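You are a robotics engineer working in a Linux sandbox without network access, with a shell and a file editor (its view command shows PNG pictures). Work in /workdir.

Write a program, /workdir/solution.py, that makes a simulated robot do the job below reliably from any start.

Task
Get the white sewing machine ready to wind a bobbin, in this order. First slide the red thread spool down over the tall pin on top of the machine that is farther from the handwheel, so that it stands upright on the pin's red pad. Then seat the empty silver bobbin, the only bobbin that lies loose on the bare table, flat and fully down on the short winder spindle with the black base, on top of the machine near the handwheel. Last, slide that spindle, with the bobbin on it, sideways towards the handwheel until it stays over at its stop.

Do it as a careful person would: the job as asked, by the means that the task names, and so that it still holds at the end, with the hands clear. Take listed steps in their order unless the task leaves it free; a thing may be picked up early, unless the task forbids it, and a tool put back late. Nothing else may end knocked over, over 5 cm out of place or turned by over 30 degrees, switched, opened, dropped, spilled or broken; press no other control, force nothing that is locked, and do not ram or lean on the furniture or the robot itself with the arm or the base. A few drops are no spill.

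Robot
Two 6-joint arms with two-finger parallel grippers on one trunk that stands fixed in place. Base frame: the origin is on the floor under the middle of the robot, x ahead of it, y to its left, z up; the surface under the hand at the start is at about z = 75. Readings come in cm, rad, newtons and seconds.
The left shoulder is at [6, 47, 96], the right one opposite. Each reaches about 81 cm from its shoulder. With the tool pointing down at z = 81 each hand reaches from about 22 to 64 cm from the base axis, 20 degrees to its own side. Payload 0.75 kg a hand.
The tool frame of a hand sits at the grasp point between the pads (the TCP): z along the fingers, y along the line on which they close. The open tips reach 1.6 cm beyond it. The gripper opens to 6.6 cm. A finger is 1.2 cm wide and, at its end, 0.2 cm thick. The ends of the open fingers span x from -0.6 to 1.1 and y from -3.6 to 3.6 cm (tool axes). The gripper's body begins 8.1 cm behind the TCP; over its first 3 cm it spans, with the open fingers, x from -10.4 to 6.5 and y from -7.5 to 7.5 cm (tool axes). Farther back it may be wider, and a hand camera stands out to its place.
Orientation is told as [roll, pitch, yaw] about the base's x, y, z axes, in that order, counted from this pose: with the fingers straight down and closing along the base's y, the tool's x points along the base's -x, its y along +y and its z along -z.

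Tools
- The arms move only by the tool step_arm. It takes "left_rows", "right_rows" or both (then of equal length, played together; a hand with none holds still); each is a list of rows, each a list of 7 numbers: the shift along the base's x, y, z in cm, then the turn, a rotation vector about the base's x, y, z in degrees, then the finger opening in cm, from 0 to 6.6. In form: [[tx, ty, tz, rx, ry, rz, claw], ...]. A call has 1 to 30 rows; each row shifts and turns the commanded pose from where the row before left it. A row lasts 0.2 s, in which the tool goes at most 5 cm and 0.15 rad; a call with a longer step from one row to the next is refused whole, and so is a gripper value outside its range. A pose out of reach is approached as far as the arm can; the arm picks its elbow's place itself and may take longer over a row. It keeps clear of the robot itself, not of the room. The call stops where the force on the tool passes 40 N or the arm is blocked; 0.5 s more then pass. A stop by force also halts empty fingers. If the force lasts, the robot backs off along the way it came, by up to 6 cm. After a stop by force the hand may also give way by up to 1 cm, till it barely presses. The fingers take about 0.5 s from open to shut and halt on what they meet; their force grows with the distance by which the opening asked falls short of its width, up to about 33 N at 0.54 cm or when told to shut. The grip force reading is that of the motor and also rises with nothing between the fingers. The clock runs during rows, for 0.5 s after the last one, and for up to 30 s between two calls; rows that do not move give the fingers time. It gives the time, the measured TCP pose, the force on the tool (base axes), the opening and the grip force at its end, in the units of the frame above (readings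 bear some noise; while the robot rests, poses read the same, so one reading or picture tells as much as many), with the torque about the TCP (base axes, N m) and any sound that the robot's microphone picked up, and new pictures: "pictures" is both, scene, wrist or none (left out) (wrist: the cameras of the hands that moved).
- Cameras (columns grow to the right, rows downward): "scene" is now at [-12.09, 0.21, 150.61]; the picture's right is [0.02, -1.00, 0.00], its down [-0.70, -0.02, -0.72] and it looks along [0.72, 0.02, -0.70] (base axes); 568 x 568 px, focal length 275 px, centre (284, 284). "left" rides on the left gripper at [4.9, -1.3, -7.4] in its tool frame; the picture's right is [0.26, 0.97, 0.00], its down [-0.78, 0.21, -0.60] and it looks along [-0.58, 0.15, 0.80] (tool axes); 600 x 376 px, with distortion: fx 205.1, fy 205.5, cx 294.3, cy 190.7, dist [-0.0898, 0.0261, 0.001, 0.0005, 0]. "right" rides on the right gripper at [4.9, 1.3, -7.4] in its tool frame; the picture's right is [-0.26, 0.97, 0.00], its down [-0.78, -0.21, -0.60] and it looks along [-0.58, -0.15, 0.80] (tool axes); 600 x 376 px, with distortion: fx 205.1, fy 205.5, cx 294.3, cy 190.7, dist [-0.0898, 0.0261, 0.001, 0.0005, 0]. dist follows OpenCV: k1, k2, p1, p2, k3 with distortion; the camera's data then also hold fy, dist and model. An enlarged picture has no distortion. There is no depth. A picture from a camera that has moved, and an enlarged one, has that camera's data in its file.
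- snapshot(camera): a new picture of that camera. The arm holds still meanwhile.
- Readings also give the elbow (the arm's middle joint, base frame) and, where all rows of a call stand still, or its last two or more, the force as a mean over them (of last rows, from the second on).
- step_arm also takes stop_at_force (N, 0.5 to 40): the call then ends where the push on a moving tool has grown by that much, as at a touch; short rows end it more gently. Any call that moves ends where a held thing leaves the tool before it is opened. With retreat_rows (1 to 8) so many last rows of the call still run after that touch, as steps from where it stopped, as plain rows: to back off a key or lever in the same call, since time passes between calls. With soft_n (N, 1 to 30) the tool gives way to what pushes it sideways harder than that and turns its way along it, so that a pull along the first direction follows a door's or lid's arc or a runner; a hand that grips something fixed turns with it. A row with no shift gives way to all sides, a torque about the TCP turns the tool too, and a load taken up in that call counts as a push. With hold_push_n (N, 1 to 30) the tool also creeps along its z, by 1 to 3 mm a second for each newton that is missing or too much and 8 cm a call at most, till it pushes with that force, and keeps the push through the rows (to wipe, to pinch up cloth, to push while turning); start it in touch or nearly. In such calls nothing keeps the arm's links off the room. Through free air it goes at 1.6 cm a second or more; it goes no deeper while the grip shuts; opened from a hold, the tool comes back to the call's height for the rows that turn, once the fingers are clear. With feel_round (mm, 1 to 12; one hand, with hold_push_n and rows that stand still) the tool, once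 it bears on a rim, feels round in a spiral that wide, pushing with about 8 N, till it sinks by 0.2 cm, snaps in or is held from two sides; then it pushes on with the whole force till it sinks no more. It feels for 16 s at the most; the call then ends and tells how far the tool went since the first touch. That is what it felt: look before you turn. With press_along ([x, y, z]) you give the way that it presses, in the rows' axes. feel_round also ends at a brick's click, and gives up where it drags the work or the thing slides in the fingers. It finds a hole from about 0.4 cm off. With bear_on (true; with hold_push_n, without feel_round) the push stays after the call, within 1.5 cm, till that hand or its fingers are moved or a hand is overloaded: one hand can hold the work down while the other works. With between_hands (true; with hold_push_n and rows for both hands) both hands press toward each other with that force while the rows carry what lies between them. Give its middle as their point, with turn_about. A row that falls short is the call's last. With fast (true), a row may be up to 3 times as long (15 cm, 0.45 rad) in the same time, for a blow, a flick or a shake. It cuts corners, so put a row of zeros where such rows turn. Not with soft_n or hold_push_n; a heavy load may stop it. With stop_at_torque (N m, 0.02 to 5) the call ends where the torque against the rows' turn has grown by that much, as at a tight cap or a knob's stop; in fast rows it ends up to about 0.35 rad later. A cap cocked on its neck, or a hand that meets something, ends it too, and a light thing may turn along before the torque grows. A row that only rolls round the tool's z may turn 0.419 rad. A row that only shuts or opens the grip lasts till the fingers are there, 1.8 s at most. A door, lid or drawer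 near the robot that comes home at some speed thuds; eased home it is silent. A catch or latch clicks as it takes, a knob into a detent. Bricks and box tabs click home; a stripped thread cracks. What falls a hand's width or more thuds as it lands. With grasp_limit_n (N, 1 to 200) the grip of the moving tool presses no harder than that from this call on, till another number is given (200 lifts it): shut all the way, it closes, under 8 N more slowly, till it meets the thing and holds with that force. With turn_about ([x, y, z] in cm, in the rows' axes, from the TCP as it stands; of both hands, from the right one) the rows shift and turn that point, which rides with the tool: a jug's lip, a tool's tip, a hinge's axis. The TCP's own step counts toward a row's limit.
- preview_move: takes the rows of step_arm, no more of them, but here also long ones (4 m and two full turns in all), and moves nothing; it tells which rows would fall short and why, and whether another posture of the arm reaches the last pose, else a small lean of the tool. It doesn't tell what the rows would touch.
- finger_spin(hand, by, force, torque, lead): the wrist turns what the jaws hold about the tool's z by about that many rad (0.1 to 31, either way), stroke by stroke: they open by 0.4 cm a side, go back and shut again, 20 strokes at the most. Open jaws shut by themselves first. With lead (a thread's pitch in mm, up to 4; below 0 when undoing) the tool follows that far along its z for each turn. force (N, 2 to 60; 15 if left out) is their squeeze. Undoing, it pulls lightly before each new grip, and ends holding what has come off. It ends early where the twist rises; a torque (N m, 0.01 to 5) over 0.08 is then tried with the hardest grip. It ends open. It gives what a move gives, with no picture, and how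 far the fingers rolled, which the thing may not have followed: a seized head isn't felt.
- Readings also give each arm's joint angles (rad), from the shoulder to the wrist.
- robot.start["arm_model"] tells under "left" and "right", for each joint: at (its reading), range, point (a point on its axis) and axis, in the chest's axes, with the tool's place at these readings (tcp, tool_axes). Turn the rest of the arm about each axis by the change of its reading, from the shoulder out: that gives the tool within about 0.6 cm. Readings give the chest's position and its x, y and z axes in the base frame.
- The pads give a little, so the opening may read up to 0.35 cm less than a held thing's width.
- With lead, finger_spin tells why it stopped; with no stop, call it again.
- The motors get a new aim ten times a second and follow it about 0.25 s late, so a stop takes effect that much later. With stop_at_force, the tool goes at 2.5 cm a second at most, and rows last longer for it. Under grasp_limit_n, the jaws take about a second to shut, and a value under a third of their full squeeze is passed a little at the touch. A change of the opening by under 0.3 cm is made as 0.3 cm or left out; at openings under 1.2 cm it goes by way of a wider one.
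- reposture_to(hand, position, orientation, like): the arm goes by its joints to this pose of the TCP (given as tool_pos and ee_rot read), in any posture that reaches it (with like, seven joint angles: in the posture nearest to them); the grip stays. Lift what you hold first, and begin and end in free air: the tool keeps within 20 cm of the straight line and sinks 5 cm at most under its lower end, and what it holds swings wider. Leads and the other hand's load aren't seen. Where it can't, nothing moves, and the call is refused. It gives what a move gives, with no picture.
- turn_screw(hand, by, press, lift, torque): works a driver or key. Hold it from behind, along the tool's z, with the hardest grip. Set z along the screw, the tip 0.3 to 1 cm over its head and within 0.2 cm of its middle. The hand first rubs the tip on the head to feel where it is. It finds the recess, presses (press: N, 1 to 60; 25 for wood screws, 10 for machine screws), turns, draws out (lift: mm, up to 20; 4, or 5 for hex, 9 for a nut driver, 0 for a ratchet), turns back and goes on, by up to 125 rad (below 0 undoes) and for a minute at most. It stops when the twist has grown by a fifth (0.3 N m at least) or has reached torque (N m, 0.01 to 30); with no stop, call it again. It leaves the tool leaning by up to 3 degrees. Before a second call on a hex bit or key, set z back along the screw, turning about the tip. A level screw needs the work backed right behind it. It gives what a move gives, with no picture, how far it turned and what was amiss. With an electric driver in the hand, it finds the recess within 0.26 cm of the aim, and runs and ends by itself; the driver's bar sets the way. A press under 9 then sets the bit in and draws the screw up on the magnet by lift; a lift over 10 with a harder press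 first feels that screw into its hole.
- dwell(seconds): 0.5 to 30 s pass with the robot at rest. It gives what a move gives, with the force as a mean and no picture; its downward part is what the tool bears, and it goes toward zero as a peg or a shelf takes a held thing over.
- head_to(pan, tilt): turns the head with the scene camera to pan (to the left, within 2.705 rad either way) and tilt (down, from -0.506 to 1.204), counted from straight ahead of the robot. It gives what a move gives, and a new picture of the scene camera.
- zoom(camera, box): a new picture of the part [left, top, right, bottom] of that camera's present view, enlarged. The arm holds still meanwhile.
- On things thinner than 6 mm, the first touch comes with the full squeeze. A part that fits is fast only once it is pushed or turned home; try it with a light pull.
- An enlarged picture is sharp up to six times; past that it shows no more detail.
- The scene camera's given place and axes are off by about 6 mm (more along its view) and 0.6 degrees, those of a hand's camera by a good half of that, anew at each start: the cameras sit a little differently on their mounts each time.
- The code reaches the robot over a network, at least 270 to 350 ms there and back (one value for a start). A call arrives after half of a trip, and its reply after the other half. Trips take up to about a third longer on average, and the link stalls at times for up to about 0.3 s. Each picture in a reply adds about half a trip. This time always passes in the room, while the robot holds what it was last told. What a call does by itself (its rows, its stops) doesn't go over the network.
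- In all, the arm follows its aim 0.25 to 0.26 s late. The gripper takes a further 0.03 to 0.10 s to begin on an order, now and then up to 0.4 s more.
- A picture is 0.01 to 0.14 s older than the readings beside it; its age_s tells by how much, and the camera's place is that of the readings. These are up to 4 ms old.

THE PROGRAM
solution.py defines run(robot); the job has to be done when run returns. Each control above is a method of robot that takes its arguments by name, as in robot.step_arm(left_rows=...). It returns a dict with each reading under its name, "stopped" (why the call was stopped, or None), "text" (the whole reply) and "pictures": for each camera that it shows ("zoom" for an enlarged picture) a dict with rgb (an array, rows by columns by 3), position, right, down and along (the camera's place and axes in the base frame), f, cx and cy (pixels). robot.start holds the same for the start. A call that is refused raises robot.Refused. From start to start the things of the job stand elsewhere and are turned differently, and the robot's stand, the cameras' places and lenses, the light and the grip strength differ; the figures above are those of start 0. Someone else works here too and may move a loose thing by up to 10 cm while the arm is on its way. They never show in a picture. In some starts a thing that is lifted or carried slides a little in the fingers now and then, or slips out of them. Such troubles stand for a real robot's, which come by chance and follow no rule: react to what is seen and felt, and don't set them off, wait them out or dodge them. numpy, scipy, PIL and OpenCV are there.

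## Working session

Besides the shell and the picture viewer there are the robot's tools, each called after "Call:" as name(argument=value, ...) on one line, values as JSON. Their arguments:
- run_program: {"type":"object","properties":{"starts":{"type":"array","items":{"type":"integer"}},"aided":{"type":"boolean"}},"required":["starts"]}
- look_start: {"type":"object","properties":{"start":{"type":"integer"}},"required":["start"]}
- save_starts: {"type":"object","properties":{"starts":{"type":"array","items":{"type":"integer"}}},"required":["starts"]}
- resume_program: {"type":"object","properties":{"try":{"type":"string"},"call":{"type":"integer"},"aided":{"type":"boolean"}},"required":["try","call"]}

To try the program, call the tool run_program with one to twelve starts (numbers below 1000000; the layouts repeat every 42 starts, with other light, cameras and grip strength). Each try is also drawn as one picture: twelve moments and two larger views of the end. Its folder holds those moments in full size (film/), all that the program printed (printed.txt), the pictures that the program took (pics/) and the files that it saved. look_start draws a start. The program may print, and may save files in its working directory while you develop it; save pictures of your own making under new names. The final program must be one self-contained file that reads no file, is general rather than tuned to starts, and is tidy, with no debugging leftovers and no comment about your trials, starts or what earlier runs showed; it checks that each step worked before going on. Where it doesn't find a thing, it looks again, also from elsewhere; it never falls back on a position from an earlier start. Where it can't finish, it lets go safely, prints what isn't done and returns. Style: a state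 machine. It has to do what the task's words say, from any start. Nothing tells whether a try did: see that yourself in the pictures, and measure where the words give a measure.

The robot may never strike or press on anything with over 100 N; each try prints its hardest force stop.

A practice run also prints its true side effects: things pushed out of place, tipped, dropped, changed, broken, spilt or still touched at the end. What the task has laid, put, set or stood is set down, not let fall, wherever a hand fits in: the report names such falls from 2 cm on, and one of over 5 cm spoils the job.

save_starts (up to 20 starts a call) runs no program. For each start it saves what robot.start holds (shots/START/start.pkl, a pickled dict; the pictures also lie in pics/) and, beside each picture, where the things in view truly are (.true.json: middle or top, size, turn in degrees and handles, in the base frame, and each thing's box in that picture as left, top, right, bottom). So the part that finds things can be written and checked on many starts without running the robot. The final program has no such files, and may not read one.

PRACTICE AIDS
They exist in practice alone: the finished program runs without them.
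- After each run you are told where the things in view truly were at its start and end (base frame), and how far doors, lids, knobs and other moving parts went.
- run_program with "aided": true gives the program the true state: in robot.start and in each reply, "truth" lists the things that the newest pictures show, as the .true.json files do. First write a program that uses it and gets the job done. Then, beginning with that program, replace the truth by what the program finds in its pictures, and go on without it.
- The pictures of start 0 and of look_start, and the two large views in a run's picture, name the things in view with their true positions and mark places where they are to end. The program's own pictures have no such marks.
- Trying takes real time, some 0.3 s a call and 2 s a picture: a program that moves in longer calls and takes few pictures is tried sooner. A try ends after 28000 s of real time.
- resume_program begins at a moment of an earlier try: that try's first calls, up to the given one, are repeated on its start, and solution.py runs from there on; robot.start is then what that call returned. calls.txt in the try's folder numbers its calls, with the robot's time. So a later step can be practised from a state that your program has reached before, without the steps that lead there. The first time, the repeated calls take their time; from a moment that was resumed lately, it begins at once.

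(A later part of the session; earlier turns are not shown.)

Call:
run_program(starts=[2], aided=true)

```text
start 2: the program ran to its end; ended at 92 s after 44 calls; force stops 0; side effects: empty bobbin is still touched; picture: runs/021_start2/film.png
truly, at the start (base frame, cm): thread spool middle [33.9, 42.1, 77.4], turned -85.0 degrees; left spool pin top [45.1, 8.2, 104.6], turned -90.0 degrees; empty bobbin middle [32.2, -15.2, 75.6], turned -66.0 degrees; winder bobbin seat top [43.3, -0.4, 104.9], turned -90.0 degrees; tension dial middle [40.3, 26.4, 99.0], turned to 60.0 degrees (shut 0.0, open 160.0); take-up lever middle [39.6, 23.9, 98.6], slid to -0.0 (shut -5.0, open 3.0); carrying handle middle [39.6, 12.5, 105.0], turned to -0.0 degrees (shut 0.0, open 90.0); thread spool middle [36.0, 46.0, 77.4], turned -90.0 degrees; tailors chalk middle [28.3, -45.0, 75.3], turned -90.0 degrees; hemmer foot middle [41.5, 23.9, 83.3], turned -98.0 degrees; extension table middle [42.0, 24.5, 79.9], turned -90.0 degrees; button middle [46.5, -41.5, 75.2], turned -60.0 degrees; button middle [44.0, -35.5, 75.2], turned -30.0 degrees
truly, at the end (base frame, cm): thread spool middle [33.9, 42.1, 77.4], turned -85.0 degrees; left spool pin top [45.1, 8.2, 104.6], turned -90.0 degrees; empty bobbin middle [44.5, 1.0, 118.1], turned -151.0 degrees; winder bobbin seat top [43.3, -0.4, 104.9], turned -90.0 degrees; carrying handle middle [39.6, 12.5, 105.0], turned to -0.0 degrees (shut 0.0, open 90.0); length dial middle [37.9, 0.7, 99.3], turned to 110.0 degrees (shut 0.0, open 220.0); handwheel middle [43.3, -7.1, 99.0], turned to -0.2 degrees (shut 0.0, open 360.0); pattern dial middle [36.7, 0.7, 90.0], turned to 0.0 degrees (shut 0.0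, open 280.0); sewing machine middle [42.0, 13.0, 92.4], turned -90.0 degrees; take-up lever middle [39.6, 23.9, 98.6], slid to -0.0 (shut -5.0, open 3.0); tension dial middle [40.3, 26.4, 99.0], turned to 60.0 degrees (shut 0.0, open 160.0); reverse lever middle [36.9, 0.7, 85.2], slid to -0.0 (shut 0.0, open 1.1); presser foot lever middle [50.5, 22.6, 91.3], turned to 65.0 degrees (shut 0.0, open 65.0); wooden bead middle [77.9, -9.5, 130.0], turned -90.0 degrees; wooden bead middle [77.2, -11.6, 130.0], turned -90.0 degrees; storage jar middle [79.0, -1.0, 133.6], turned -96.0 degrees
truly, parts that move: tension dial turns from 0 (shut) to 160 (open) degrees: 60 at the start, 60 to 60 on the way, 60 at the end; take-up lever slides from -50 (shut) to 30 (open) mm: -0 at the start, -0 to -0 on the way, -0 at the end; carrying handle turns from 0 (shut) to 90 (open) degrees: -0 at the start, -0 to -0 on the way, -0 at the end; bobbin winder slides from 0 (shut) to 8 (open) mm: 0 at the start, 0 to 0.1 on the way, 0 at the end; power switch turns from -12 (shut) to 12 (open) degrees: -12 at the start, -12 to -12 on the way, -12 at the end; handwheel turns from 0 (shut) to 360 (open) degrees: -0 at the start, -0.2 to -0 on the way, -0.2 at the end; reverse lever slides from 0 (shut) to 11 (open) mm: -0 at the start, -0 to -0 on the way, -0 at the end; pattern dial turns from 0 (shut) to 280 (open) degrees: 0 at the start, 0 to 0 on the way, 0 at the end
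machine [ 44.63   8.69 104.6 ] {}
down [ 0.08 -0.03  3.96] [-0.3 -0.2] lag 0.3 [-7.1, -5.0, -0.4] 0.87 0.88
down [0.1  0.13 2.25] [0.5 0.5] lag 0.45 [4.0, 2.9, 6.7] 0.86 0.86
down [0.13 0.12 2.01] [0.2 0.5] lag 1.59 [11.2, 10.6, 6.2] 0.87 0.86
pre [0.25 0.26 1.4 ] [ 0.1 -0.1] lag 2.11 [16.7, 14.8, 6.5] 0.86 0.80
   ! 35 step_arm {'the right tool went since the first touch': [0.17, 0.99, -1.45]}
{'stopped': 'stopped in row 5 (right hand): it sank and bears again, or is held from two sides; the commanded pose is now the measured one', 'time_s': 78.3, 'the right tool went since the first touch': [0.17, 0.99, -1.45], 'stopped in row 5 (right hand)': 'it sank and bears again, or is held from two sides; the commanded pose is now the measured one'}
time_s: 78.3
left_tool_pos: [28.02, 51.04, 120.01]
left_ee_rot: [-0.006, -0.524, 0.002]
left_force: [-1.0, -0.8, -2.1]
left_mean force: [1.35, 0.38, 0.76]
left_wrist_torque: [0.04, -0.19, 0.06]
left_finger_gap: 6.61
left_gripper_force: 0.0
left_joint angles: [-0.33, -0.665, 0.0, 1.749, 0.168, 1.559,
experiment: the bobbin has shifted in the hand
carry: the bobbin can't be put on in this grip
carry: the bobbin can't be put on in this grip
carry: the bobbin can't be put on in this grip
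carry: the bobbin can't be put on in this grip
recover: a pose is out of the right arm's reach
recover: a pose is out of the right arm's reach
recover: a pose is out of the right arm's reach
recover: a pose is out of the right arm's reach
recover: a pose is out of the right arm's reach
recover: a pose is out of the right arm's reach
recover: a pose is out of the right arm's reach
recover: a pose is out of the right arm's reach
recover: a pose is out of the right arm's reach
Not done: the red spool on its pin; the bobbin on the winder; the winder over at its stop
```

```bash
cd /workdir && ls && ls src exp && wc -l src/*
```

```text
__pycache__
build.sh
dev.py
exp
mont.py
pics
reach.py
runs
shots
solution.py
src
start0
t1.py
t10.py
t11.py
t2.py
t3.py
t4.py
t5.py
t6.py
t7.py
t8.py
t9.py
tools_list.py
view
exp:
e1.py
e2.py
e3.py
e4.py
e5.py
e6.py
e7.py
f1.py
j1.py
j2.py
kin.py
lib.py
vis.py

src:
10_geometry.py
20_vision.py
30_shapes.py
40_robot.py
50_planning.py
55_search.py
60_job.py
99_debug.py
  130 src/10_geometry.py
  219 src/20_vision.py
  110 src/30_shapes.py
  273 src/40_robot.py
  194 src/50_planning.py
   75 src/55_search.py
  297 src/60_job.py
   54 src/99_debug.py
 1352 total
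```

```bash
cd /workdir && cat src/10_geometry* src/20_vision*
```

```text
"""Get the sewing machine ready to wind a bobbin: spool on its pin, bobbin on the winder, winder over.

Lengths are in cm, angles in rad, poses are 4 x 4 matrices in the base frame unless said otherwise.
"""
import itertools
from collections import namedtuple

import cv2
import numpy as np
from scipy.ndimage import gaussian_filter1d
from scipy.sparse.csgraph import dijkstra
from scipy.spatial import ConvexHull
from scipy.spatial.transform import Rotation

X, Y, Z = np.eye(3)
DEG = np.pi / 180


# ---------------------------------------------------------------- geometry

def unit(v):
    return v / np.maximum(np.linalg.norm(v, axis=-1, keepdims=True), 1e-12)


def rot(vector):
    return Rotation.from_rotvec(vector).as_matrix()


def rotvec(axes):
    return Rotation.from_matrix(axes).as_rotvec()


def frame(place=(0, 0, 0), axes=np.eye(3)):
    pose = np.eye(4)
    pose[:3, :3], pose[:3, 3] = axes, place
    return pose


def inverse(pose):
    return frame(-pose[:3, :3].T @ pose[:3, 3], pose[:3, :3].T)


def carry(pose, points):
    return np.asarray(points, float) @ pose[:3, :3].T + pose[:3, 3]


def shifted(pose, shift):
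    return frame(shift) @ pose


def turned(pose, turn, pivot):
    return frame(pivot, rot(turn)) @ frame(-np.asarray(pivot)) @ pose


def swing(a, b):
    """The shortest turn that takes direction a to direction b."""
    axis = np.cross(a, b)
    return unit(axis) * np.arctan2(np.linalg.norm(axis), a @ b)


def heading(v):
    return np.arctan2(v[1], v[0])


def level(angle):
    return np.array([np.cos(angle), np.sin(angle), 0.0])


def ball(centre, radius):
    """Points all round a place, to frame a picture with."""
    directions = unit(np.array([d for d in itertools.product((-1, 0, 1), repeat=3) if any(d)], float))
    return centre + radius * directions


class Solid:
    """A convex body, kept as its bounding planes and as points along its edges."""

    def __init__(self, normals, offsets, points):
        self.normals, self.offsets, self.points = normals, offsets, points
        self.low, self.high = points.min(0), points.max(0)

    @classmethod
    def hull(cls, corners, spacing=1.0):
        corners = np.asarray(corners, float)
        hull = ConvexHull(corners)
        planes = np.unique(hull.equations.round(6), axis=0)
        on = abs(corners @ planes[:, :3].T + planes[:, 3]) < 1e-3
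        points = [np.linspace(corners[i], corners[j], 2 + int(np.linalg.norm(corners[i] - corners[j]) / spacing))
                  for i, j in itertools.combinations(hull.vertices, 2) if (on[i] & on[j]).sum() > 1]
        return cls(planes[:, :3], planes[:, 3], np.unique(np.vstack(points).round(6), axis=0))

    @classmethod
    def box(cls, xs, ys, zs, spacing=1.5):
        return cls.hull(list(itertools.product(xs, ys, zs)), spacing)

    @classmethod
    def post(cls, x, y, z0, z1, radius, end_radius=None, sides=24):
        rim = np.array([level(a) for a in np.arange(sides) * 2 * np.pi / sides])
        return cls.hull(np.vstack([[x, y, z0] + radius * rim, [x, y, z1] + (end_radius or radius) * rim]))

    def at(self, pose):
        normals = self.normals @ pose[:3, :3].T
        return Solid(normals, self.offsets - normals @ pose[:3, 3], carry(pose, self.points))

    def distance(self, points):
        return (points @ self.normals.T + self.offsets).max(-1)

    def clearance(self, other, enough):
        """A lower bound on the gap to another solid, good to know up to `enough`."""
        apart = np.maximum(self.low - other.high, other.low - self.high).max()
        if apart >= enough:
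            return apart
        return min(self.distance(other.points).min(), other.distance(self.points).min())

    def hides(self, eye, points, slack):
        """Which of the points lie behind the solid, grown by `slack`, as seen from the eye."""
        start = self.normals @ eye + self.offsets - slack
        rate = (points - eye) @ self.normals.T
        crossing = -start / np.where(abs(rate) < 1e-9, 1e-9, rate)
        enter = np.where(rate < 0, crossing, 0).max(1)
        leave = np.where(rate >= 0, crossing, 1).min(1)
        return np.maximum(enter, 0) < np.minimum(leave, 1)


def placed(solids, pose):
    return [solid.at(pose) for solid in solids]


def clearance(movers, obstacles, enough=5.0):
    return min([enough] + [a.clearance(b, enough) for a in movers for b in obstacles])


# ---------------------------------------------------------------- fitting shapes to pictures
#
# A shape is a list of edges. An edge's cue tells how its inner side differs from its outer one:
# 'red' or 'pale' (more or less red), 'dark' or 'bright', or 'any'.

Outline = namedtuple('Outline', 'points tangents inward cues tags')
Fit = namedtuple('Fit', 'pose quality support')
POLARITY = {'red': (1, 0), 'pale': (-1, 0), 'dark': (0, -1), 'bright': (0, 1), 'any': (0, 0)}


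class Ring:
    """A level circle or, with a thickness below it, the silhouette of a disc from above."""

    def __init__(self, x, y, z, radius, cue, count=32, tag='', thickness=0.0):
        self.cue, self.tag, self.thickness = cue, tag, thickness
        self.out = np.array([level(a) for a in (np.arange(count) + 0.5) * 2 * np.pi / count])
        self.points = [x, y, z] + radius * self.out

    def trace(self, eye):
        near = ((eye - self.points) * self.out).sum(1, keepdims=True) > 0
        return self.points - near * self.thickness * Z, np.cross(Z, self.out), -self.out


class Flanks:
    """The two sides of an upright cylinder."""

    def __init__(self, x, y, z0, z1, radius, cue, count=10, tag=''):
        self.cue, self.tag, self.radius = cue, tag, radius
        self.axis = np.linspace([x, y, z0], [x, y, z1], 2 * count + 1)[1::2]

    def trace(self, eye):
        to_eye = eye - self.axis[0]
        half = np.arccos(min(1.0, self.radius / np.hypot(*to_eye[:2])))
        out = np.repeat([level(heading(to_eye) + half), level(heading(to_eye) - half)], len(self.axis), axis=0)
        return np.tile(self.axis, (2, 1)) + self.radius * out, np.tile(Z, (len(out), 1)), -out


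class Shape:
    def __init__(self, edges, solids):
        self.edges, self.solids = edges, solids

    def outline(self, pose, eye):
        """The edge points that the shape itself doesn't hide."""
        eye = carry(inverse(pose), eye)
        traces = [edge.trace(eye) for edge in self.edges]
        points, tangents, inward = (np.vstack(part) for part in zip(*traces))
        counts = [len(trace[0]) for trace in traces]
        cues = np.repeat([POLARITY[edge.cue] for edge in self.edges], counts, axis=0)
        tags = np.repeat([edge.tag for edge in self.edges], counts)
        seen = np.ones(len(points), bool)
        for solid in self.solids:
            seen &= ~solid.hides(eye, points, -0.004)
        axes = pose[:3, :3].T
        return Outline(carry(pose, points[seen]), tangents[seen] @ axes, inward[seen] @ axes, cues[seen], tags[seen])


def camera_pose(picture):
    u, _, vt = np.linalg.svd(np.column_stack([picture['right'], picture['down'], picture['along']]))
    return frame(picture['position'], u @ vt)


def tones(rgb):
    """Redness and brightness, both as logarithms so that they hardly depend on the light."""
    rgb = rgb + 8
    return np.stack([np.log(2 * rgb[..., 0] / (rgb[..., 1] + rgb[..., 2])), np.log(rgb.mean(-1))], -1)


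class View:
    """An enlarged picture, its camera's pose, and the solids that stand in the way."""

    def __init__(self, picture, pose, blockers=()):
        self.rgb = picture['rgb'].astype(np.float32)
        self.pose, self.eye, self.blockers = pose, pose[:3, 3], list(blockers)
        self.focal = picture['f']
        self.centre = np.array([picture['cx'], picture['cy']]) - 0.5
        self.size = np.array(self.rgb.shape[1::-1])
        grain = np.median(abs(self.rgb - cv2.blur(self.rgb, (3, 3))))
        self.faint = 0.6 + 0.5 * grain
        self.fields = {}

    def project(self, points):
        local = carry(inverse(self.pose), points)
        return self.focal * local[..., :2] / np.maximum(local[..., 2:], 1e-3) + self.centre

    def ray(self, pixel):
        return unit(self.pose[:3, :3] @ np.append(pixel - self.centre, self.focal))

    def shows(self, points, margin=4):
        pixels = self.project(points)
        seen = ((pixels >= margin) & (pixels < self.size - margin)).all(1)
        for solid in self.blockers:
            seen &= ~solid.hides(self.eye, points, 0.04)
        return seen

    def sample(self, pixels):
        where = pixels.astype(np.float32).reshape(len(pixels), -1, 2)
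        colours = cv2.remap(self.rgb, where, None, cv2.INTER_LINEAR, borderMode=cv2.BORDER_REPLICATE)
        return colours.reshape(pixels.shape[:-1] + (3,))

    def trace(self, shape, pose, clip=True):
        """The shape's outline, with its pixels and their inward normals."""
        line = shape.outline(pose, self.eye)
        if clip:
            seen = self.shows(line.points)
            line = Outline(*(part[seen] for part in line))
        pixels = self.project(line.points)
        normals = unit(self.project(line.points + 0.01 * line.tangents) - pixels)[:, ::-1] * [1, -1]
        side = ((self.project(line.points + 0.01 * line.inward) - pixels) * normals).sum(1)
        return line, pixels, normals * np.where(side < 0, -1, 1)[:, None]

    def nearest_edges(self, pixels, normals, cues, reach):
        """How far along its normal each pixel lies from a fitting edge, and how clear that edge is."""
        steps = np.arange(-reach - 4, reach + 5)
        along = normals[:, ::-1] * [1, -1]
        grid = (pixels[:, None, None] + steps[:, None, None] * normals[:, None, None]
                + np.arange(-2, 3)[:, None] * along[:, None, None])
        profile = self.sample(grid).mean(2)
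        slope = np.linalg.norm(gaussian_filter1d(profile, 1.0, axis=1, order=1), axis=2)
        before, peak, after = slope[:, 3:-5], slope[:, 4:-4], slope[:, 5:-3]
        tone = tones(profile)
        contrast = ((tone[:, 6:-2] - tone[:, 2:-6]) * cues[:, None]).sum(2)
        fitting = np.where(cues.any(1)[:, None], np.clip(contrast / 0.12, 0, 1), 1)
        clear = ((peak >= before) & (peak > after)) * fitting * peak ** 2 / (peak ** 2 + self.faint ** 2)
        offset = steps[4:-4] + np.clip(0.5 * (before - after) / np.minimum(before - 2 * peak + after, -1e-6), -0.5, 0.5)
        best = (clear * peak ** 0.3 * np.exp(-(offset / reach) ** 2)).argmax(1)
        rows = np.arange(len(pixels))
        return offset[rows, best], clear[rows, best]

    def edge_fields(self, shrink):
        """Directions of the edges in redness, in brightness and (as doubled angles) in any colour."""
        if shrink not in self.fields:
            small = cv2.resize(cv2.GaussianBlur(self.rgb, (0, 0), 0.45 * shrink), None, fx=1 / shrink, fy=1 / shrink,
                               interpolation=cv2.INTER_AREA)
            gy, gx = np.gradient(tones(small), axis=(0, 1))
            scale = np.sqrt(gx ** 2 + gy ** 2 + 0.05 ** 2)
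            cy, cx = np.gradient(small, axis=(0, 1))
            total = (cx ** 2 + cy ** 2).sum(2) + (2 * self.faint) ** 2
            layers = [*np.moveaxis(gx / scale, 2, 0), *np.moveaxis(gy / scale, 2, 0),
                      (cx ** 2 - cy ** 2).sum(2) / total, 2 * (cx * cy).sum(2) / total]
            self.fields[shrink] = [cv2.GaussianBlur(layer.astype(np.float32), (0, 0), 0.8) for layer in layers]
        return self.fields[shrink]

    def slide(self, shape, pose, reach, shrink):
        """Slide the shape's outline over the picture: the best match and its shift in pixels."""
        line, pixels, normals = self.trace(shape, pose, clip=False)
        fields = self.edge_fields(shrink)
        span = int(reach / shrink) + 1
        match = np.zeros((2 * span + 1, 2 * span + 1), np.float32)
        height, width = fields[0].shape
        nx, ny = normals.T
        weights = np.column_stack([line.cues * nx[:, None], line.cues * ny[:, None],
                                   np.column_stack([nx * nx - ny * ny, 2 * nx * ny]) * ~line.cues.any(1)[:, None]])
        corners = np.rint(((pixels + 0.5) / shrink - 0.5).clip(-1e4, 1e4)).astype(int) - span
        for (u, v), weight in zip(corners, weights.astype(np.float32)):
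            u0, u1, v0, v1 = max(u, 0), min(u + len(match), width), max(v, 0), min(v + len(match), height)
            if u0 < u1 and v0 < v1:
                for k in np.flatnonzero(weight):
                    match[v0 - v:v1 - v, u0 - u:u1 - u] += weight[k] * fields[k][v0:v1, u0:u1]
        v, u = np.unravel_index(match.argmax(), match.shape)
        return match[v, u] / max(len(pixels), 1), (np.array([u, v]) - span) * shrink

    def refine(self, shape, guess, slack, reaches=(8, 5, 3, 2, 2)):
        """Pull the shape onto the picture's edges, as far from the guess as the slack allows."""
        pose, pivot = guess, guess[:3, 3] if slack.pivot is None else slack.pivot
        for reach in reaches:
            line, pixels, normals = self.trace(shape, pose)
            if len(pixels) < 16:
                return Fit(pose, 0.0, {})
            offset, clear = self.nearest_edges(pixels, normals, line.cues, reach)
            moves = [np.cross(axis, line.points - pivot) for axis in np.eye(3)] + list(np.eye(3))
            rates = np.column_stack([((self.project(line.points + 1e-4 * move) - pixels) * normals).sum(1) / 1e-4
                                     for move in moves])
            change, step = pose @ inverse(guess), np.zeros(6)
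            strayed = np.append(rotvec(change[:3, :3]), carry(change, pivot) - pivot)
            for _ in range(4):
                weight = clear / (1 + ((offset - rates @ step) / (0.3 * reach)) ** 2) ** 2 / 4
                step = np.linalg.solve(rates.T @ (rates * weight[:, None]) + slack.stiffness,
                                       rates.T @ (weight * offset) - slack.stiffness @ strayed)
            pose = shifted(turned(pose, step[:3], pivot), step[3:])
        found = clear * np.exp(-((offset - rates @ step) / 1.2) ** 2)
        return Fit(pose, found.sum() / max(len(found), 80), {tag: found[line.tags == tag].mean() for tag in set(line.tags)})

    def matches(self, shape, guesses, slack, reach, plane=None, tries=3, shrink=2):
        """Search round each guess, `reach` pixels wide, and refine the likeliest; the best fit comes first.

        A guess is moved within the plane of that normal, or else swung about the eye.
        """
        fits = []
        for _, shift, guess in sorted(((*self.slide(shape, guess, reach, shrink), guess) for guess in guesses),
                                      key=lambda match: -match[0])[:tries]:
            middle = shape.outline(guess, self.eye).points.mean(0) - self.eye
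            sight = self.ray(self.project(self.eye + middle) + shift)
            if plane is None:
                guess = turned(guess, swing(unit(middle), sight), self.eye)
            else:
                guess = shifted(guess, sight * (middle @ plane) / (sight @ plane) - middle)
            fits.append(self.refine(shape, guess, slack))
        return sorted(fits, key=lambda fit: -fit.quality)

    def variants(self, shape, pose, depths, rolls=(0,)):
        """The pose made nearer or farther by these shares, and rolled about the line of sight."""
        middle = shape.outline(pose, self.eye).points.mean(0)
        sight = middle - self.eye
        return [turned(shifted(pose, depth * sight), roll * unit(sight), middle) for depth in depths for roll in rolls]

    def span(self, length, point):
        """How many pixels a length covers at that place."""
        return self.focal * length / np.linalg.norm(point - self.eye)


class Slack:
    """How far a pose may be turned about a pivot (else its origin), and shifted, along the given axes."""

    def __init__(self, turn, shift, pivot=None, axes=np.eye(3)):
        self.pivot, self.stiffness = pivot, np.zeros((6, 6))
        for k, spread in ((0, turn), (3, shift)):
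            self.stiffness[k:k + 3, k:k + 3] = axes @ np.diag(1 / (np.ones(3) * spread) ** 2) @ axes.T
```

```bash
cd /workdir && cat src/30_shapes* src/40_robot*
```

```text
# ---------------------------------------------------------------- the things

TABLE = 75.0

# Spool and bobbin: the origin is in the middle, z runs along the hole.
SPOOL_HALF, SPOOL_RADIUS = 2.4, 1.2
BOBBIN_HALF, BOBBIN_RADIUS = 0.575, 1.025


def spool_shape(thread):
    belly, shoulder, flange, neck = 1.16, 1.9, 2.165, 1.025
    edges = [Flanks(0, 0, -shoulder, shoulder, belly, thread, 20, 'thread')]
    solids = [Solid.post(0, 0, -shoulder, shoulder, belly)]
    for end in (-1, 1):
        edges += [Ring(0, 0, end * SPOOL_HALF, SPOOL_RADIUS, 'any', 40, 'face'),
                  Ring(0, 0, end * flange, SPOOL_RADIUS, 'any', 32, 'rim'),
                  Ring(0, 0, end * flange, neck, thread, 32, 'neck'),
                  Ring(0, 0, end * SPOOL_HALF, 0.35, 'dark', 12, 'hole')]
        solids += [Solid.post(0, 0, end * flange, end * SPOOL_HALF, SPOOL_RADIUS),
                   Solid.post(0, 0, end * shoulder, end * flange, belly, neck)]
    return Shape(edges, solids)


def bobbin_shape():
    flange, hub = 0.495, 0.4
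    edges, solids = [Flanks(0, 0, -flange, flange, hub, 'any', 8, 'hub')], [Solid.post(0, 0, -flange, flange, hub)]
    for end in (-1, 1):
        edges += [Ring(0, 0, end * BOBBIN_HALF, BOBBIN_RADIUS, 'any', 40, 'face'),
                  Ring(0, 0, end * flange, BOBBIN_RADIUS, 'any', 32, 'rim'),
                  Ring(0, 0, end * BOBBIN_HALF, 0.3, 'dark', 20, 'hole')]
        solids.append(Solid.post(0, 0, end * flange, end * BOBBIN_HALF, BOBBIN_RADIUS))
    return Shape(edges, solids)


# The machine: the origin is on the pad of the pin far from the handwheel, x to the back, -y to the handwheel.
PAD_HEIGHT, PIN_LENGTH = 104.6, 5.2
PINS = (0.0, -4.6)
SEAT = np.array([-1.8, -8.6, 0.3])
SPINDLE_LENGTH, WINDER_TRAVEL = 1.41, 0.8
STOP = (-1.8, -11.3)


def pin_shape(y):
    return Shape([Ring(0, y, 0, 1.3, 'red', 40, 'pad', 0.075), Flanks(0, y, 0.3, PIN_LENGTH, 0.24, 'any', 12, 'pin'),
                  Ring(0, y, PIN_LENGTH, 0.24, 'any', 8, 'tip')],
                 [Solid.post(0, y, 0, PIN_LENGTH, 0.24)])


def winder_shape(slid):
    x, y, seat, point = SEAT[0], SEAT[1] - slid, SEAT[2], SEAT[2] + SPINDLE_LENGTH
    return Shape([Ring(x, y, seat - 0.01, 0.69, 'dark', 40, 'base', 0.08), Ring(x, y, point, 0.2, 'any', 12, 'point'),
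                  Flanks(x, y, 0.6, 1.45, 0.28, 'any', 8, 'spindle')],
                 [Solid.post(x, y, seat, 1.49, 0.28), Solid.post(x, y, 1.49, point, 0.28, 0.2)])


def joined(*shapes):
    return Shape([edge for shape in shapes for edge in shape.edges], [s for shape in shapes for s in shape.solids])


SPOOL, ANY_SPOOL, BOBBIN = spool_shape('red'), spool_shape('any'), bobbin_shape()
STOP_POST = Shape([Flanks(*STOP, 0.1, 0.85, 0.6, 'any', 6, 'stop'), Ring(*STOP, 1.13, 0.45, 'any', 20, 'stop')],
                  [Solid.post(*STOP, -0.1, 0.98, 0.6), Solid.post(*STOP, 0.98, 1.13, 0.6, 0.45)])
FIXED_TOP = joined(pin_shape(PINS[0]), pin_shape(PINS[1]), STOP_POST)
TOP = joined(FIXED_TOP, winder_shape(0))
TOP_MIDDLE = np.array([-0.9, -5.4, 2.0])

MACHINE_BODY = [Solid.box((-10.2, 4.0), (-14.6, 24.2), (-29.6, -21.4)),
                Solid.box((-7.6, 3.6), (-14.6, 21.5), (-21.4, -0.8)),
                Solid.box((-10.5, -7), (-12, -3), (-24, -2.8)),
                Solid.box((-5.6, 2), (-17.5, -14), (-9.4, -1.8))]
MACHINE_TOP = Solid.box((-7.3, 3.3), (-14.3, 21.2), (-3, -0.05))
MACHINE_FITTINGS = [Solid.box((-6.7, -3), (-3.4, 12), (-0.1, 0.95)), Solid.post(-1.6, 7.8, -0.1, 0.9, 0.7, sides=8),
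                    Solid.box((-4.2, -2.8), (-4.3, -2.9), (-0.1, 1.1)), Solid.box((-4.2, -2.8), (11.5, 12.9), (-0.1, 1.1)),
                    Solid.post(*STOP, -0.1, 1.15, 0.62, sides=12)]
PIN_SOLIDS = [Solid.post(0, y, 0, PIN_LENGTH, 0.25, sides=8) for y in PINS]
SPINDLE_SOLID = Solid.post(*SEAT[:2], 0, SEAT[2] + SPINDLE_LENGTH, 0.3, sides=8)
BEHIND_MACHINE = Solid.box((16, 60), (-120, 120), (-30, 70), 500)
TABLE_TOP = Solid.box((-200, 200), (-200, 200), (TABLE - 50, TABLE), 500)


class Item(namedtuple('Item', 'name shape half radius opening pitch grips seat post post_length lookout first_look')):
    """A thing that goes on a post.

    It is best held at `pitch`. A grip tells where the fingers' lowest corner lies: so far beyond the thing's axis,
    so high above its foot. From `lookout` (back, up) over the post's tip the hand's camera has a free view.
    """
    __hash__, __eq__ = object.__hash__, object.__eq__

    def body(self, pose):
        return Solid.post(0, 0, -self.half, self.half, self.radius + 0.045, sides=10).at(pose)

    def on_post(self, machine, offset=(0, 0, 0)):
        return machine @ frame(self.seat + self.half * Z + offset)

    def offset(self, machine, pose):
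        """Where its foot is from the seat, in the machine's axes."""
        return carry(inverse(machine), pose[:3, 3] - self.half * pose[:3, 2] * np.sign(pose[2, 2])) - self.seat

    def surroundings(self, pose, margin):
        return np.vstack([ball(carry(pose, end * self.half * Z), self.radius + margin) for end in (-1, 1)])


RED_SPOOL = Item('red spool', SPOOL, SPOOL_HALF, SPOOL_RADIUS, opening=4.6, pitch=36 * DEG,
                 grips=((0.8, 2.3), (0.8, 2.8), (0.8, 3.5), (0.35, 2.8)), seat=np.zeros(3), post=PIN_SOLIDS[0],
                 post_length=PIN_LENGTH, lookout=(6, 3), first_look=(-14, 27))
EMPTY_BOBBIN = Item('bobbin', BOBBIN, BOBBIN_HALF, BOBBIN_RADIUS, opening=3.8, pitch=52 * DEG,
                    grips=((0.25, 0.2), (0.05, 0.2)), seat=SEAT, post=SPINDLE_SOLID,
                    post_length=SPINDLE_LENGTH, lookout=(1.5, 5), first_look=(-14, -22))


# ---------------------------------------------------------------- the robot

class Setback(Exception):
    """A step didn't work out; the job looks again and goes on from what it finds."""


class Halt(Setback):
    """An arm stopped short of where it was sent."""


HAND_DOWN = np.diag([-1.0, 1.0, -1.0])
WRIST_TO_TOOL = np.array([[0.0, 0, 1], [0, 1, 0], [-1, 0, 0]])
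UPPER_ARM, ELBOW_OFFSET, FOREARM, HAND_LENGTH = 30.0, 6.0, 30.0, 20.0
JOINT_LOW = np.array([-3.05, -1.815, 0.035, -3.05, -1.833, -3.05])
JOINT_HIGH = np.array([3.05, 1.222, 3.107, 3.05, 2.199, 3.05])
JOINT_PLAY = np.array([0.003, 0.009, 0.006, 0.002, 0.0035, 0.002])
WIDE_OPEN = 6.6

# Cross-sections of a finger: z, its span in x, and its span in y beyond half the opening.
FINGER = ((1.6, (-0.095, 0.9), (0.0, 0.175)), (-2.0, (-1.356, 1.603), (0.347, 1.791)),
          (-4.0, (-2.7, 2.9), (0.5, 2.7)), (-7.2, (-2.7, 2.9), (0.5, 2.7)))
FINGER_CORNERS = {side: np.array([[x, side * y, z] for z, xs, ys in FINGER for x in xs for y in ys]) for side in (1, -1)}
FINGER_SOLIDS = [(side, Solid.hull(corners[part], 0.5))
                 for side, corners in FINGER_CORNERS.items() for part in (slice(0, 8), slice(4, 16))]
PALM = [Solid.box((-2.5, 3.1), (-7.9, 7.9), (-10.4, -6.8)), Solid.box((-11.4, 0), (-2.6, 2.6), (-14.4, -9.6)),
        Solid.box((-4, 3.8), (-4.2, 4.2), (-23, -10))]
LENS_CASE = Solid.box((-1.1, 1.1), (-1.1, 1.1), (-1.1, 1.1), 1.0)
FOREARM_SOLID = Solid.box((-3, FOREARM), (-4, 4), (-3.5, 3.5), 3.0)
TRUNK = [Solid.box((-40, 18.3), (-62, 62), (79.5, 83.5), 3.0),
         *(Solid.post(6, y, 83.5, 100, 9, sides=8) for y in (47, -47))]


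def tool_axes(pitch, azimuth):
    """The fingers point `pitch` below the horizon, towards `azimuth`, and close horizontally."""
    return rot(azimuth * Z) @ rot((pitch - np.pi / 2) * Y) @ HAND_DOWN


def fingers(gap):
    return [solid.at(frame(side * gap / 2 * Y)) for side, solid in FINGER_SOLIDS]


class Fingertip:
    """The silhouette of a finger's end, an edge like Ring and Flanks."""
    cue, tag = 'dark', 'finger'

    def __init__(self, side, gap):
        self.corners = FINGER_CORNERS[side][:8] + side * gap / 2 * Y

    def trace(self, eye):
        rays = self.corners - eye
        rim = self.corners[ConvexHull(rays[:, :2] / rays[:, 2:]).vertices]
        points, tangents = [], []
        for a, b in zip(rim, np.roll(rim, 1, axis=0)):
            if max(a[2], b[2]) > 0:
                for t in np.linspace(0.08, 0.92, 4 + int(3 * np.linalg.norm(b - a))):
                    points.append(a + t * (b - a))
                    tangents.append(unit(b - a))
        points = np.array(points)
        return points, np.array(tangents), unit(self.corners.mean(0) - points)


def zoom_on(robot, camera, lens, pose, points):
    """An enlarged picture of the points, or None if they are out of the camera's view."""
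    local = carry(inverse(pose), points)
    local = local[local[:, 2] > 0.5 * np.linalg.norm(local, axis=1)]
    if not len(local):
        return None
    flat = local[:, :2] / local[:, 2:]
    k1, k2 = lens.get('dist', (0, 0))[:2]
    r2 = (flat ** 2).sum(1, keepdims=True)
    size = np.array(lens['rgb'].shape[1::-1], float)
    pixels = (lens['f'] * flat * (1 + k1 * r2 + k2 * r2 ** 2) + [lens['cx'], lens['cy']]).clip(0, size)
    low, high = pixels.min(0), pixels.max(0)
    if (high - low).min() < 1:
        return None
    span = size * max(((high - low) / size).max(), 1 / 6)
    corner = ((low + high - span) / 2).clip(0, size - span)
    return robot.zoom(camera=camera, box=[*corner.tolist(), *(corner + span).tolist()])['pictures']['zoom']


class Head:
    def __init__(self, robot):
        self.robot, self.lens = robot, robot.start['pictures']['scene']

    def turn(self, pan, tilt):
        reply = self.robot.head_to(pan=float(np.clip(pan, -2.7, 2.7)), tilt=float(np.clip(tilt, -0.5, 1.2)))
        self.lens = reply['pictures']['scene']
        return self.lens

    def look(self, centre, radius, blockers=()):
        """An enlarged view round a place; the head turns to it if need be."""
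        pose = camera_pose(self.lens)
        local = carry(inverse(pose), ball(centre, radius))
        if (self.lens['f'] * abs(local[:, :2]) > self.lens['cx'] * local[:, 2:]).any():
            sight = unit(centre - pose[:3, 3])
            pose = camera_pose(self.turn(heading(sight), -np.arcsin(sight[2])))
        picture = zoom_on(self.robot, 'scene', self.lens, pose, ball(centre, radius))
        return picture and View(picture, camera_pose(picture), blockers)


class Arm:
    """One arm with its hand and camera. Its poses are the read ones, turned by the twist that pictures reveal."""

    def __init__(self, robot, side):
        self.robot, self.side = robot, side
        self.sign = 1 if side == 'right' else -1
        self.shoulder = np.array([6.0, -47.0 * self.sign, 96.0])
        self.twist = frame()
        self.lean = np.zeros(6)
        self.take(robot.start)
        self.aim, self.claw, self.heard = self.reading, min(self.gap, WIDE_OPEN), ''
        self.lens = robot.start['pictures'][side]
        self.mount = inverse(self.pose) @ camera_pose(self.lens)
        self.case = LENS_CASE.at(frame([5.36, 1.42 * self.sign, -8.04]))
        self.calibrated = False

    def take(self, reply):
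        def reading(name):
            return reply[f'{self.side}_{name}']
        self.place = np.array(reading('tool_pos'), float)
        self.reading = frame(self.place, Rotation.from_euler('xyz', reading('ee_rot')).as_matrix() @ HAND_DOWN)
        self.joints = np.delete(reading('joint angles'), 2)
        self.gap = reading('finger_gap')

    @property
    def pose(self):
        return self.reading @ self.twist

    def is_holding(self):
        return self.claw == 0 and self.gap > 0.6

    # ---- kinematics

    def links(self, q):
        """The poses of the forearm and of the hand, as it would be read, at these joint angles."""
        upper = rot(self.sign * q[0] * Z) @ rot(q[1] * Y)
        forearm = frame(self.shoulder + upper @ [ELBOW_OFFSET, 0, UPPER_ARM], upper @ rot((q[2] - np.pi / 2) * Y))
        wrist = Rotation.from_euler('XYX', q[3:] * [self.sign, 1, self.sign]).as_matrix()
        return forearm, forearm @ frame(FOREARM * X, wrist @ WRIST_TO_TOOL) @ frame(HAND_LENGTH * Z)

    def solve(self, reading):
        """The joint angles that give a reading, for both ways of the wrist; none if it is too far off."""
        axes = reading[:3, :3]
        wrist = reading[:3, 3] - HAND_LENGTH * axes[:, 2] - self.shoulder
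        upper, reach = np.hypot(UPPER_ARM, ELBOW_OFFSET), np.linalg.norm(wrist)
        if not 5 < reach < upper + FOREARM:
            return []
        rise = np.arcsin(wrist[2] / reach) + np.arccos((upper ** 2 + reach ** 2 - FOREARM ** 2) / (2 * upper * reach))
        dip = np.pi - rise - np.arccos((upper ** 2 + FOREARM ** 2 - reach ** 2) / (2 * upper * FOREARM))
        shoulder = np.pi / 2 - rise - np.arctan2(ELBOW_OFFSET, UPPER_ARM)
        m = (rot(heading(wrist) * Z) @ rot(dip * Y)).T @ axes @ WRIST_TO_TOOL.T
        return [np.array([self.sign * heading(wrist), shoulder, np.pi / 2 + dip - shoulder,
                          self.sign * np.arctan2(way * m[1, 0], -way * m[2, 0]), way * np.arccos(m[0, 0].clip(-1, 1)),
                          self.sign * np.arctan2(way * m[0, 1], way * m[0, 2])]) for way in (1, -1)]

    def postures(self, pose):
        return self.solve(pose @ self.twist.T)

    def nearest_posture(self, pose, like):
        postures = self.postures(pose)
        if not postures:
            raise Setback(f'a pose is out of the {self.side} arm\'s reach')
        return min(postures, key=lambda q: abs(q - like).sum())

    def hand_at(self, q):
        return self.links(q)[1] @ self.twist

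    def solids(self, q, gap, load=()):
        forearm, hand = self.links(q)
        return placed([*fingers(gap), *PALM, self.case, *load], hand @ self.twist) + [FOREARM_SOLID.at(forearm)]

    def resting(self, pitch=60 * DEG):
        """Joint angles with the hand high up by the shoulder, out of the head's way."""
        return min(self.solve(frame(self.shoulder + [22, -4 * self.sign, 24], tool_axes(pitch, 0))), key=lambda q: abs(q[3]))

    # ---- moving

    def play(self, aims, rest=4):
        """Lead the commanded pose through these poses, one a row, and then keep still for some rows."""
        rows = [[*(b - a)[:3, 3].tolist(), *(rotvec(b[:3, :3] @ a[:3, :3].T) / DEG).tolist(), self.claw]
                for a, b in itertools.pairwise([self.aim, *aims])] + [[0.0] * 6 + [self.claw]] * rest
        for k in range(0, len(rows), 30):
            reply = self.robot.step_arm(**{f'{self.side}_rows': rows[k:k + 30]})
            self.take(reply)
            self.heard += str(reply.get('heard', ''))
            trouble = reply['stopped'] or next((key for key in reply if 'out of reach' in key), None)
            if trouble:
                self.aim, self.lean = self.reading, np.zeros(6)
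                raise Halt(f'the {self.side} arm was held up: {trouble}')
        self.aim = [self.aim, *aims][-1]

    def set_claw(self, opening):
        self.claw = float(opening)
        self.play([], 3)

    def swing_through(self, postures):
        """Go by the joints, through free air."""
        q, aims = min(self.solve(self.aim), key=lambda q: abs(q - self.joints).sum()), []
        for goal in postures:
            probes = [self.links(p)[1] for p in np.linspace(q, goal, 13)]
            rows = max(abs(goal - q).max() / 0.13,
                       *(12 * max(np.linalg.norm((b - a)[:3, 3]) / 3.5, np.linalg.norm(rotvec(b[:3, :3] @ a[:3, :3].T)) / 0.12)
                         for a, b in itertools.pairwise(probes)))
            steps = np.convolve(np.ones(1 + int(rows)), np.ones(3))
            aims += [self.links(q + t * (goal - q))[1] for t in np.cumsum(steps) / steps.sum()]
            self.lean, q = (self.lean + (goal - q) / JOINT_PLAY / 2).clip(-1, 1), goal
        self.play(aims)
        if abs(self.joints - q).max() > 0.3:
            raise Setback(f'the {self.side} arm came to another posture')

    def glide(self, goal, pace=1.0, rest=4):
        """Go straight towards a pose, `pace` cm a row, taking up the play of each joint that reverses."""
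        start, reading = self.pose, self.reading
        shift, turn = goal[:3, 3] - self.place, rotvec(goal[:3, :3] @ start[:3, :3].T)
        count = 1 + int(max(np.linalg.norm(shift), 25 * np.linalg.norm(turn)) / pace)
        first = q = self.nearest_posture(start, self.joints)
        lean, aims = self.lean, []
        for t in np.arange(1, count + 1) / count:
            ahead = self.nearest_posture(shifted(turned(start, t * turn, self.place), t * shift), q)
            if abs(ahead - q).max() > 1.0:
                raise Setback(f'the {self.side} wrist would have to flip')
            lean, q = (lean + (ahead - q) / 0.001).clip(-1, 1), ahead
            pose = self.links(q + JOINT_PLAY * (lean - self.lean))[1]
            aims.append(frame((self.aim + pose - reading)[:3, 3], pose[:3, :3] @ reading[:3, :3].T @ self.aim[:3, :3]))
        self.play(aims, rest)
        moved = (self.nearest_posture(self.pose, self.joints) - first) * np.sign(q - first)
        self.lean = np.where(moved < 0.25 * abs(q - first), 0.6 * lean, lean)

    def settle(self, goal, across=0.1, upright=0.15, pace=1.0, tries=6):
        """Glide to a pose and correct until the readings agree with it; whether they do."""
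        for _ in range(tries):
            if self.is_at(goal, across, upright):
                break
            self.glide(goal, pace)
        return self.is_at(goal, across, upright)

    def sink(self, depth, lead):
        """Let the hand straight down by `depth`, or until the command has run `lead` ahead of it."""
        start, aim = self.place[2], self.aim[2, 3]
        while start - self.place[2] < depth and (aim - self.aim[2, 3]) - (start - self.place[2]) < lead:
            step = np.clip(0.5 * (depth - start + self.place[2]), 0.3, 0.9)
            self.play([shifted(self.aim, -share * step * Z) for share in (0.25, 0.5, 0.75, 1)], 2)
        return start - self.place[2]

    def is_at(self, goal, across, upright):
        miss = goal[:3, 3] - self.place
        turn = np.linalg.norm(rotvec(goal[:3, :3] @ self.pose[:3, :3].T))
        return np.hypot(*miss[:2]) < across and abs(miss[2]) < upright and turn < 0.01 + across / 10

    # ---- seeing

    def look(self, points, blockers=()):
        pose = self.pose @ self.mount
        picture = zoom_on(self.robot, self.side, self.lens, pose, points)
        return picture and View(picture, pose, [*placed(fingers(self.gap), self.pose), *blockers])

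    def calibrate(self):
        """Find where the camera really sits, from where it sees the fingertips; whether that worked."""
        tips = Shape([Fingertip(side, self.gap) for side in (1, -1)], [])
        picture = zoom_on(self.robot, self.side, self.lens, self.mount,
                          np.vstack([ball([0.4, side * self.gap / 2, 0.6], 1.8) for side in (1, -1)]))
        view = View(picture, self.mount)
        guesses = [frame(depth * self.mount[:3, 2]) for depth in np.linspace(-1.2, 1.2, 9)]
        fit = view.matches(tips, guesses, Slack(0.3 * DEG, 0.5, view.eye), 0.1 * view.focal, self.mount[:3, 2])[0]
        if fit.quality > 0.6:
            self.mount, self.calibrated = inverse(fit.pose) @ self.mount, True
        return self.calibrated

    def untwist(self, turn):
        """Pictures showed that the hand is turned by this rotation vector from where it was thought to be."""
        self.twist = frame(axes=rot(self.reading[:3, :3].T @ turn)) @ self.twist
```

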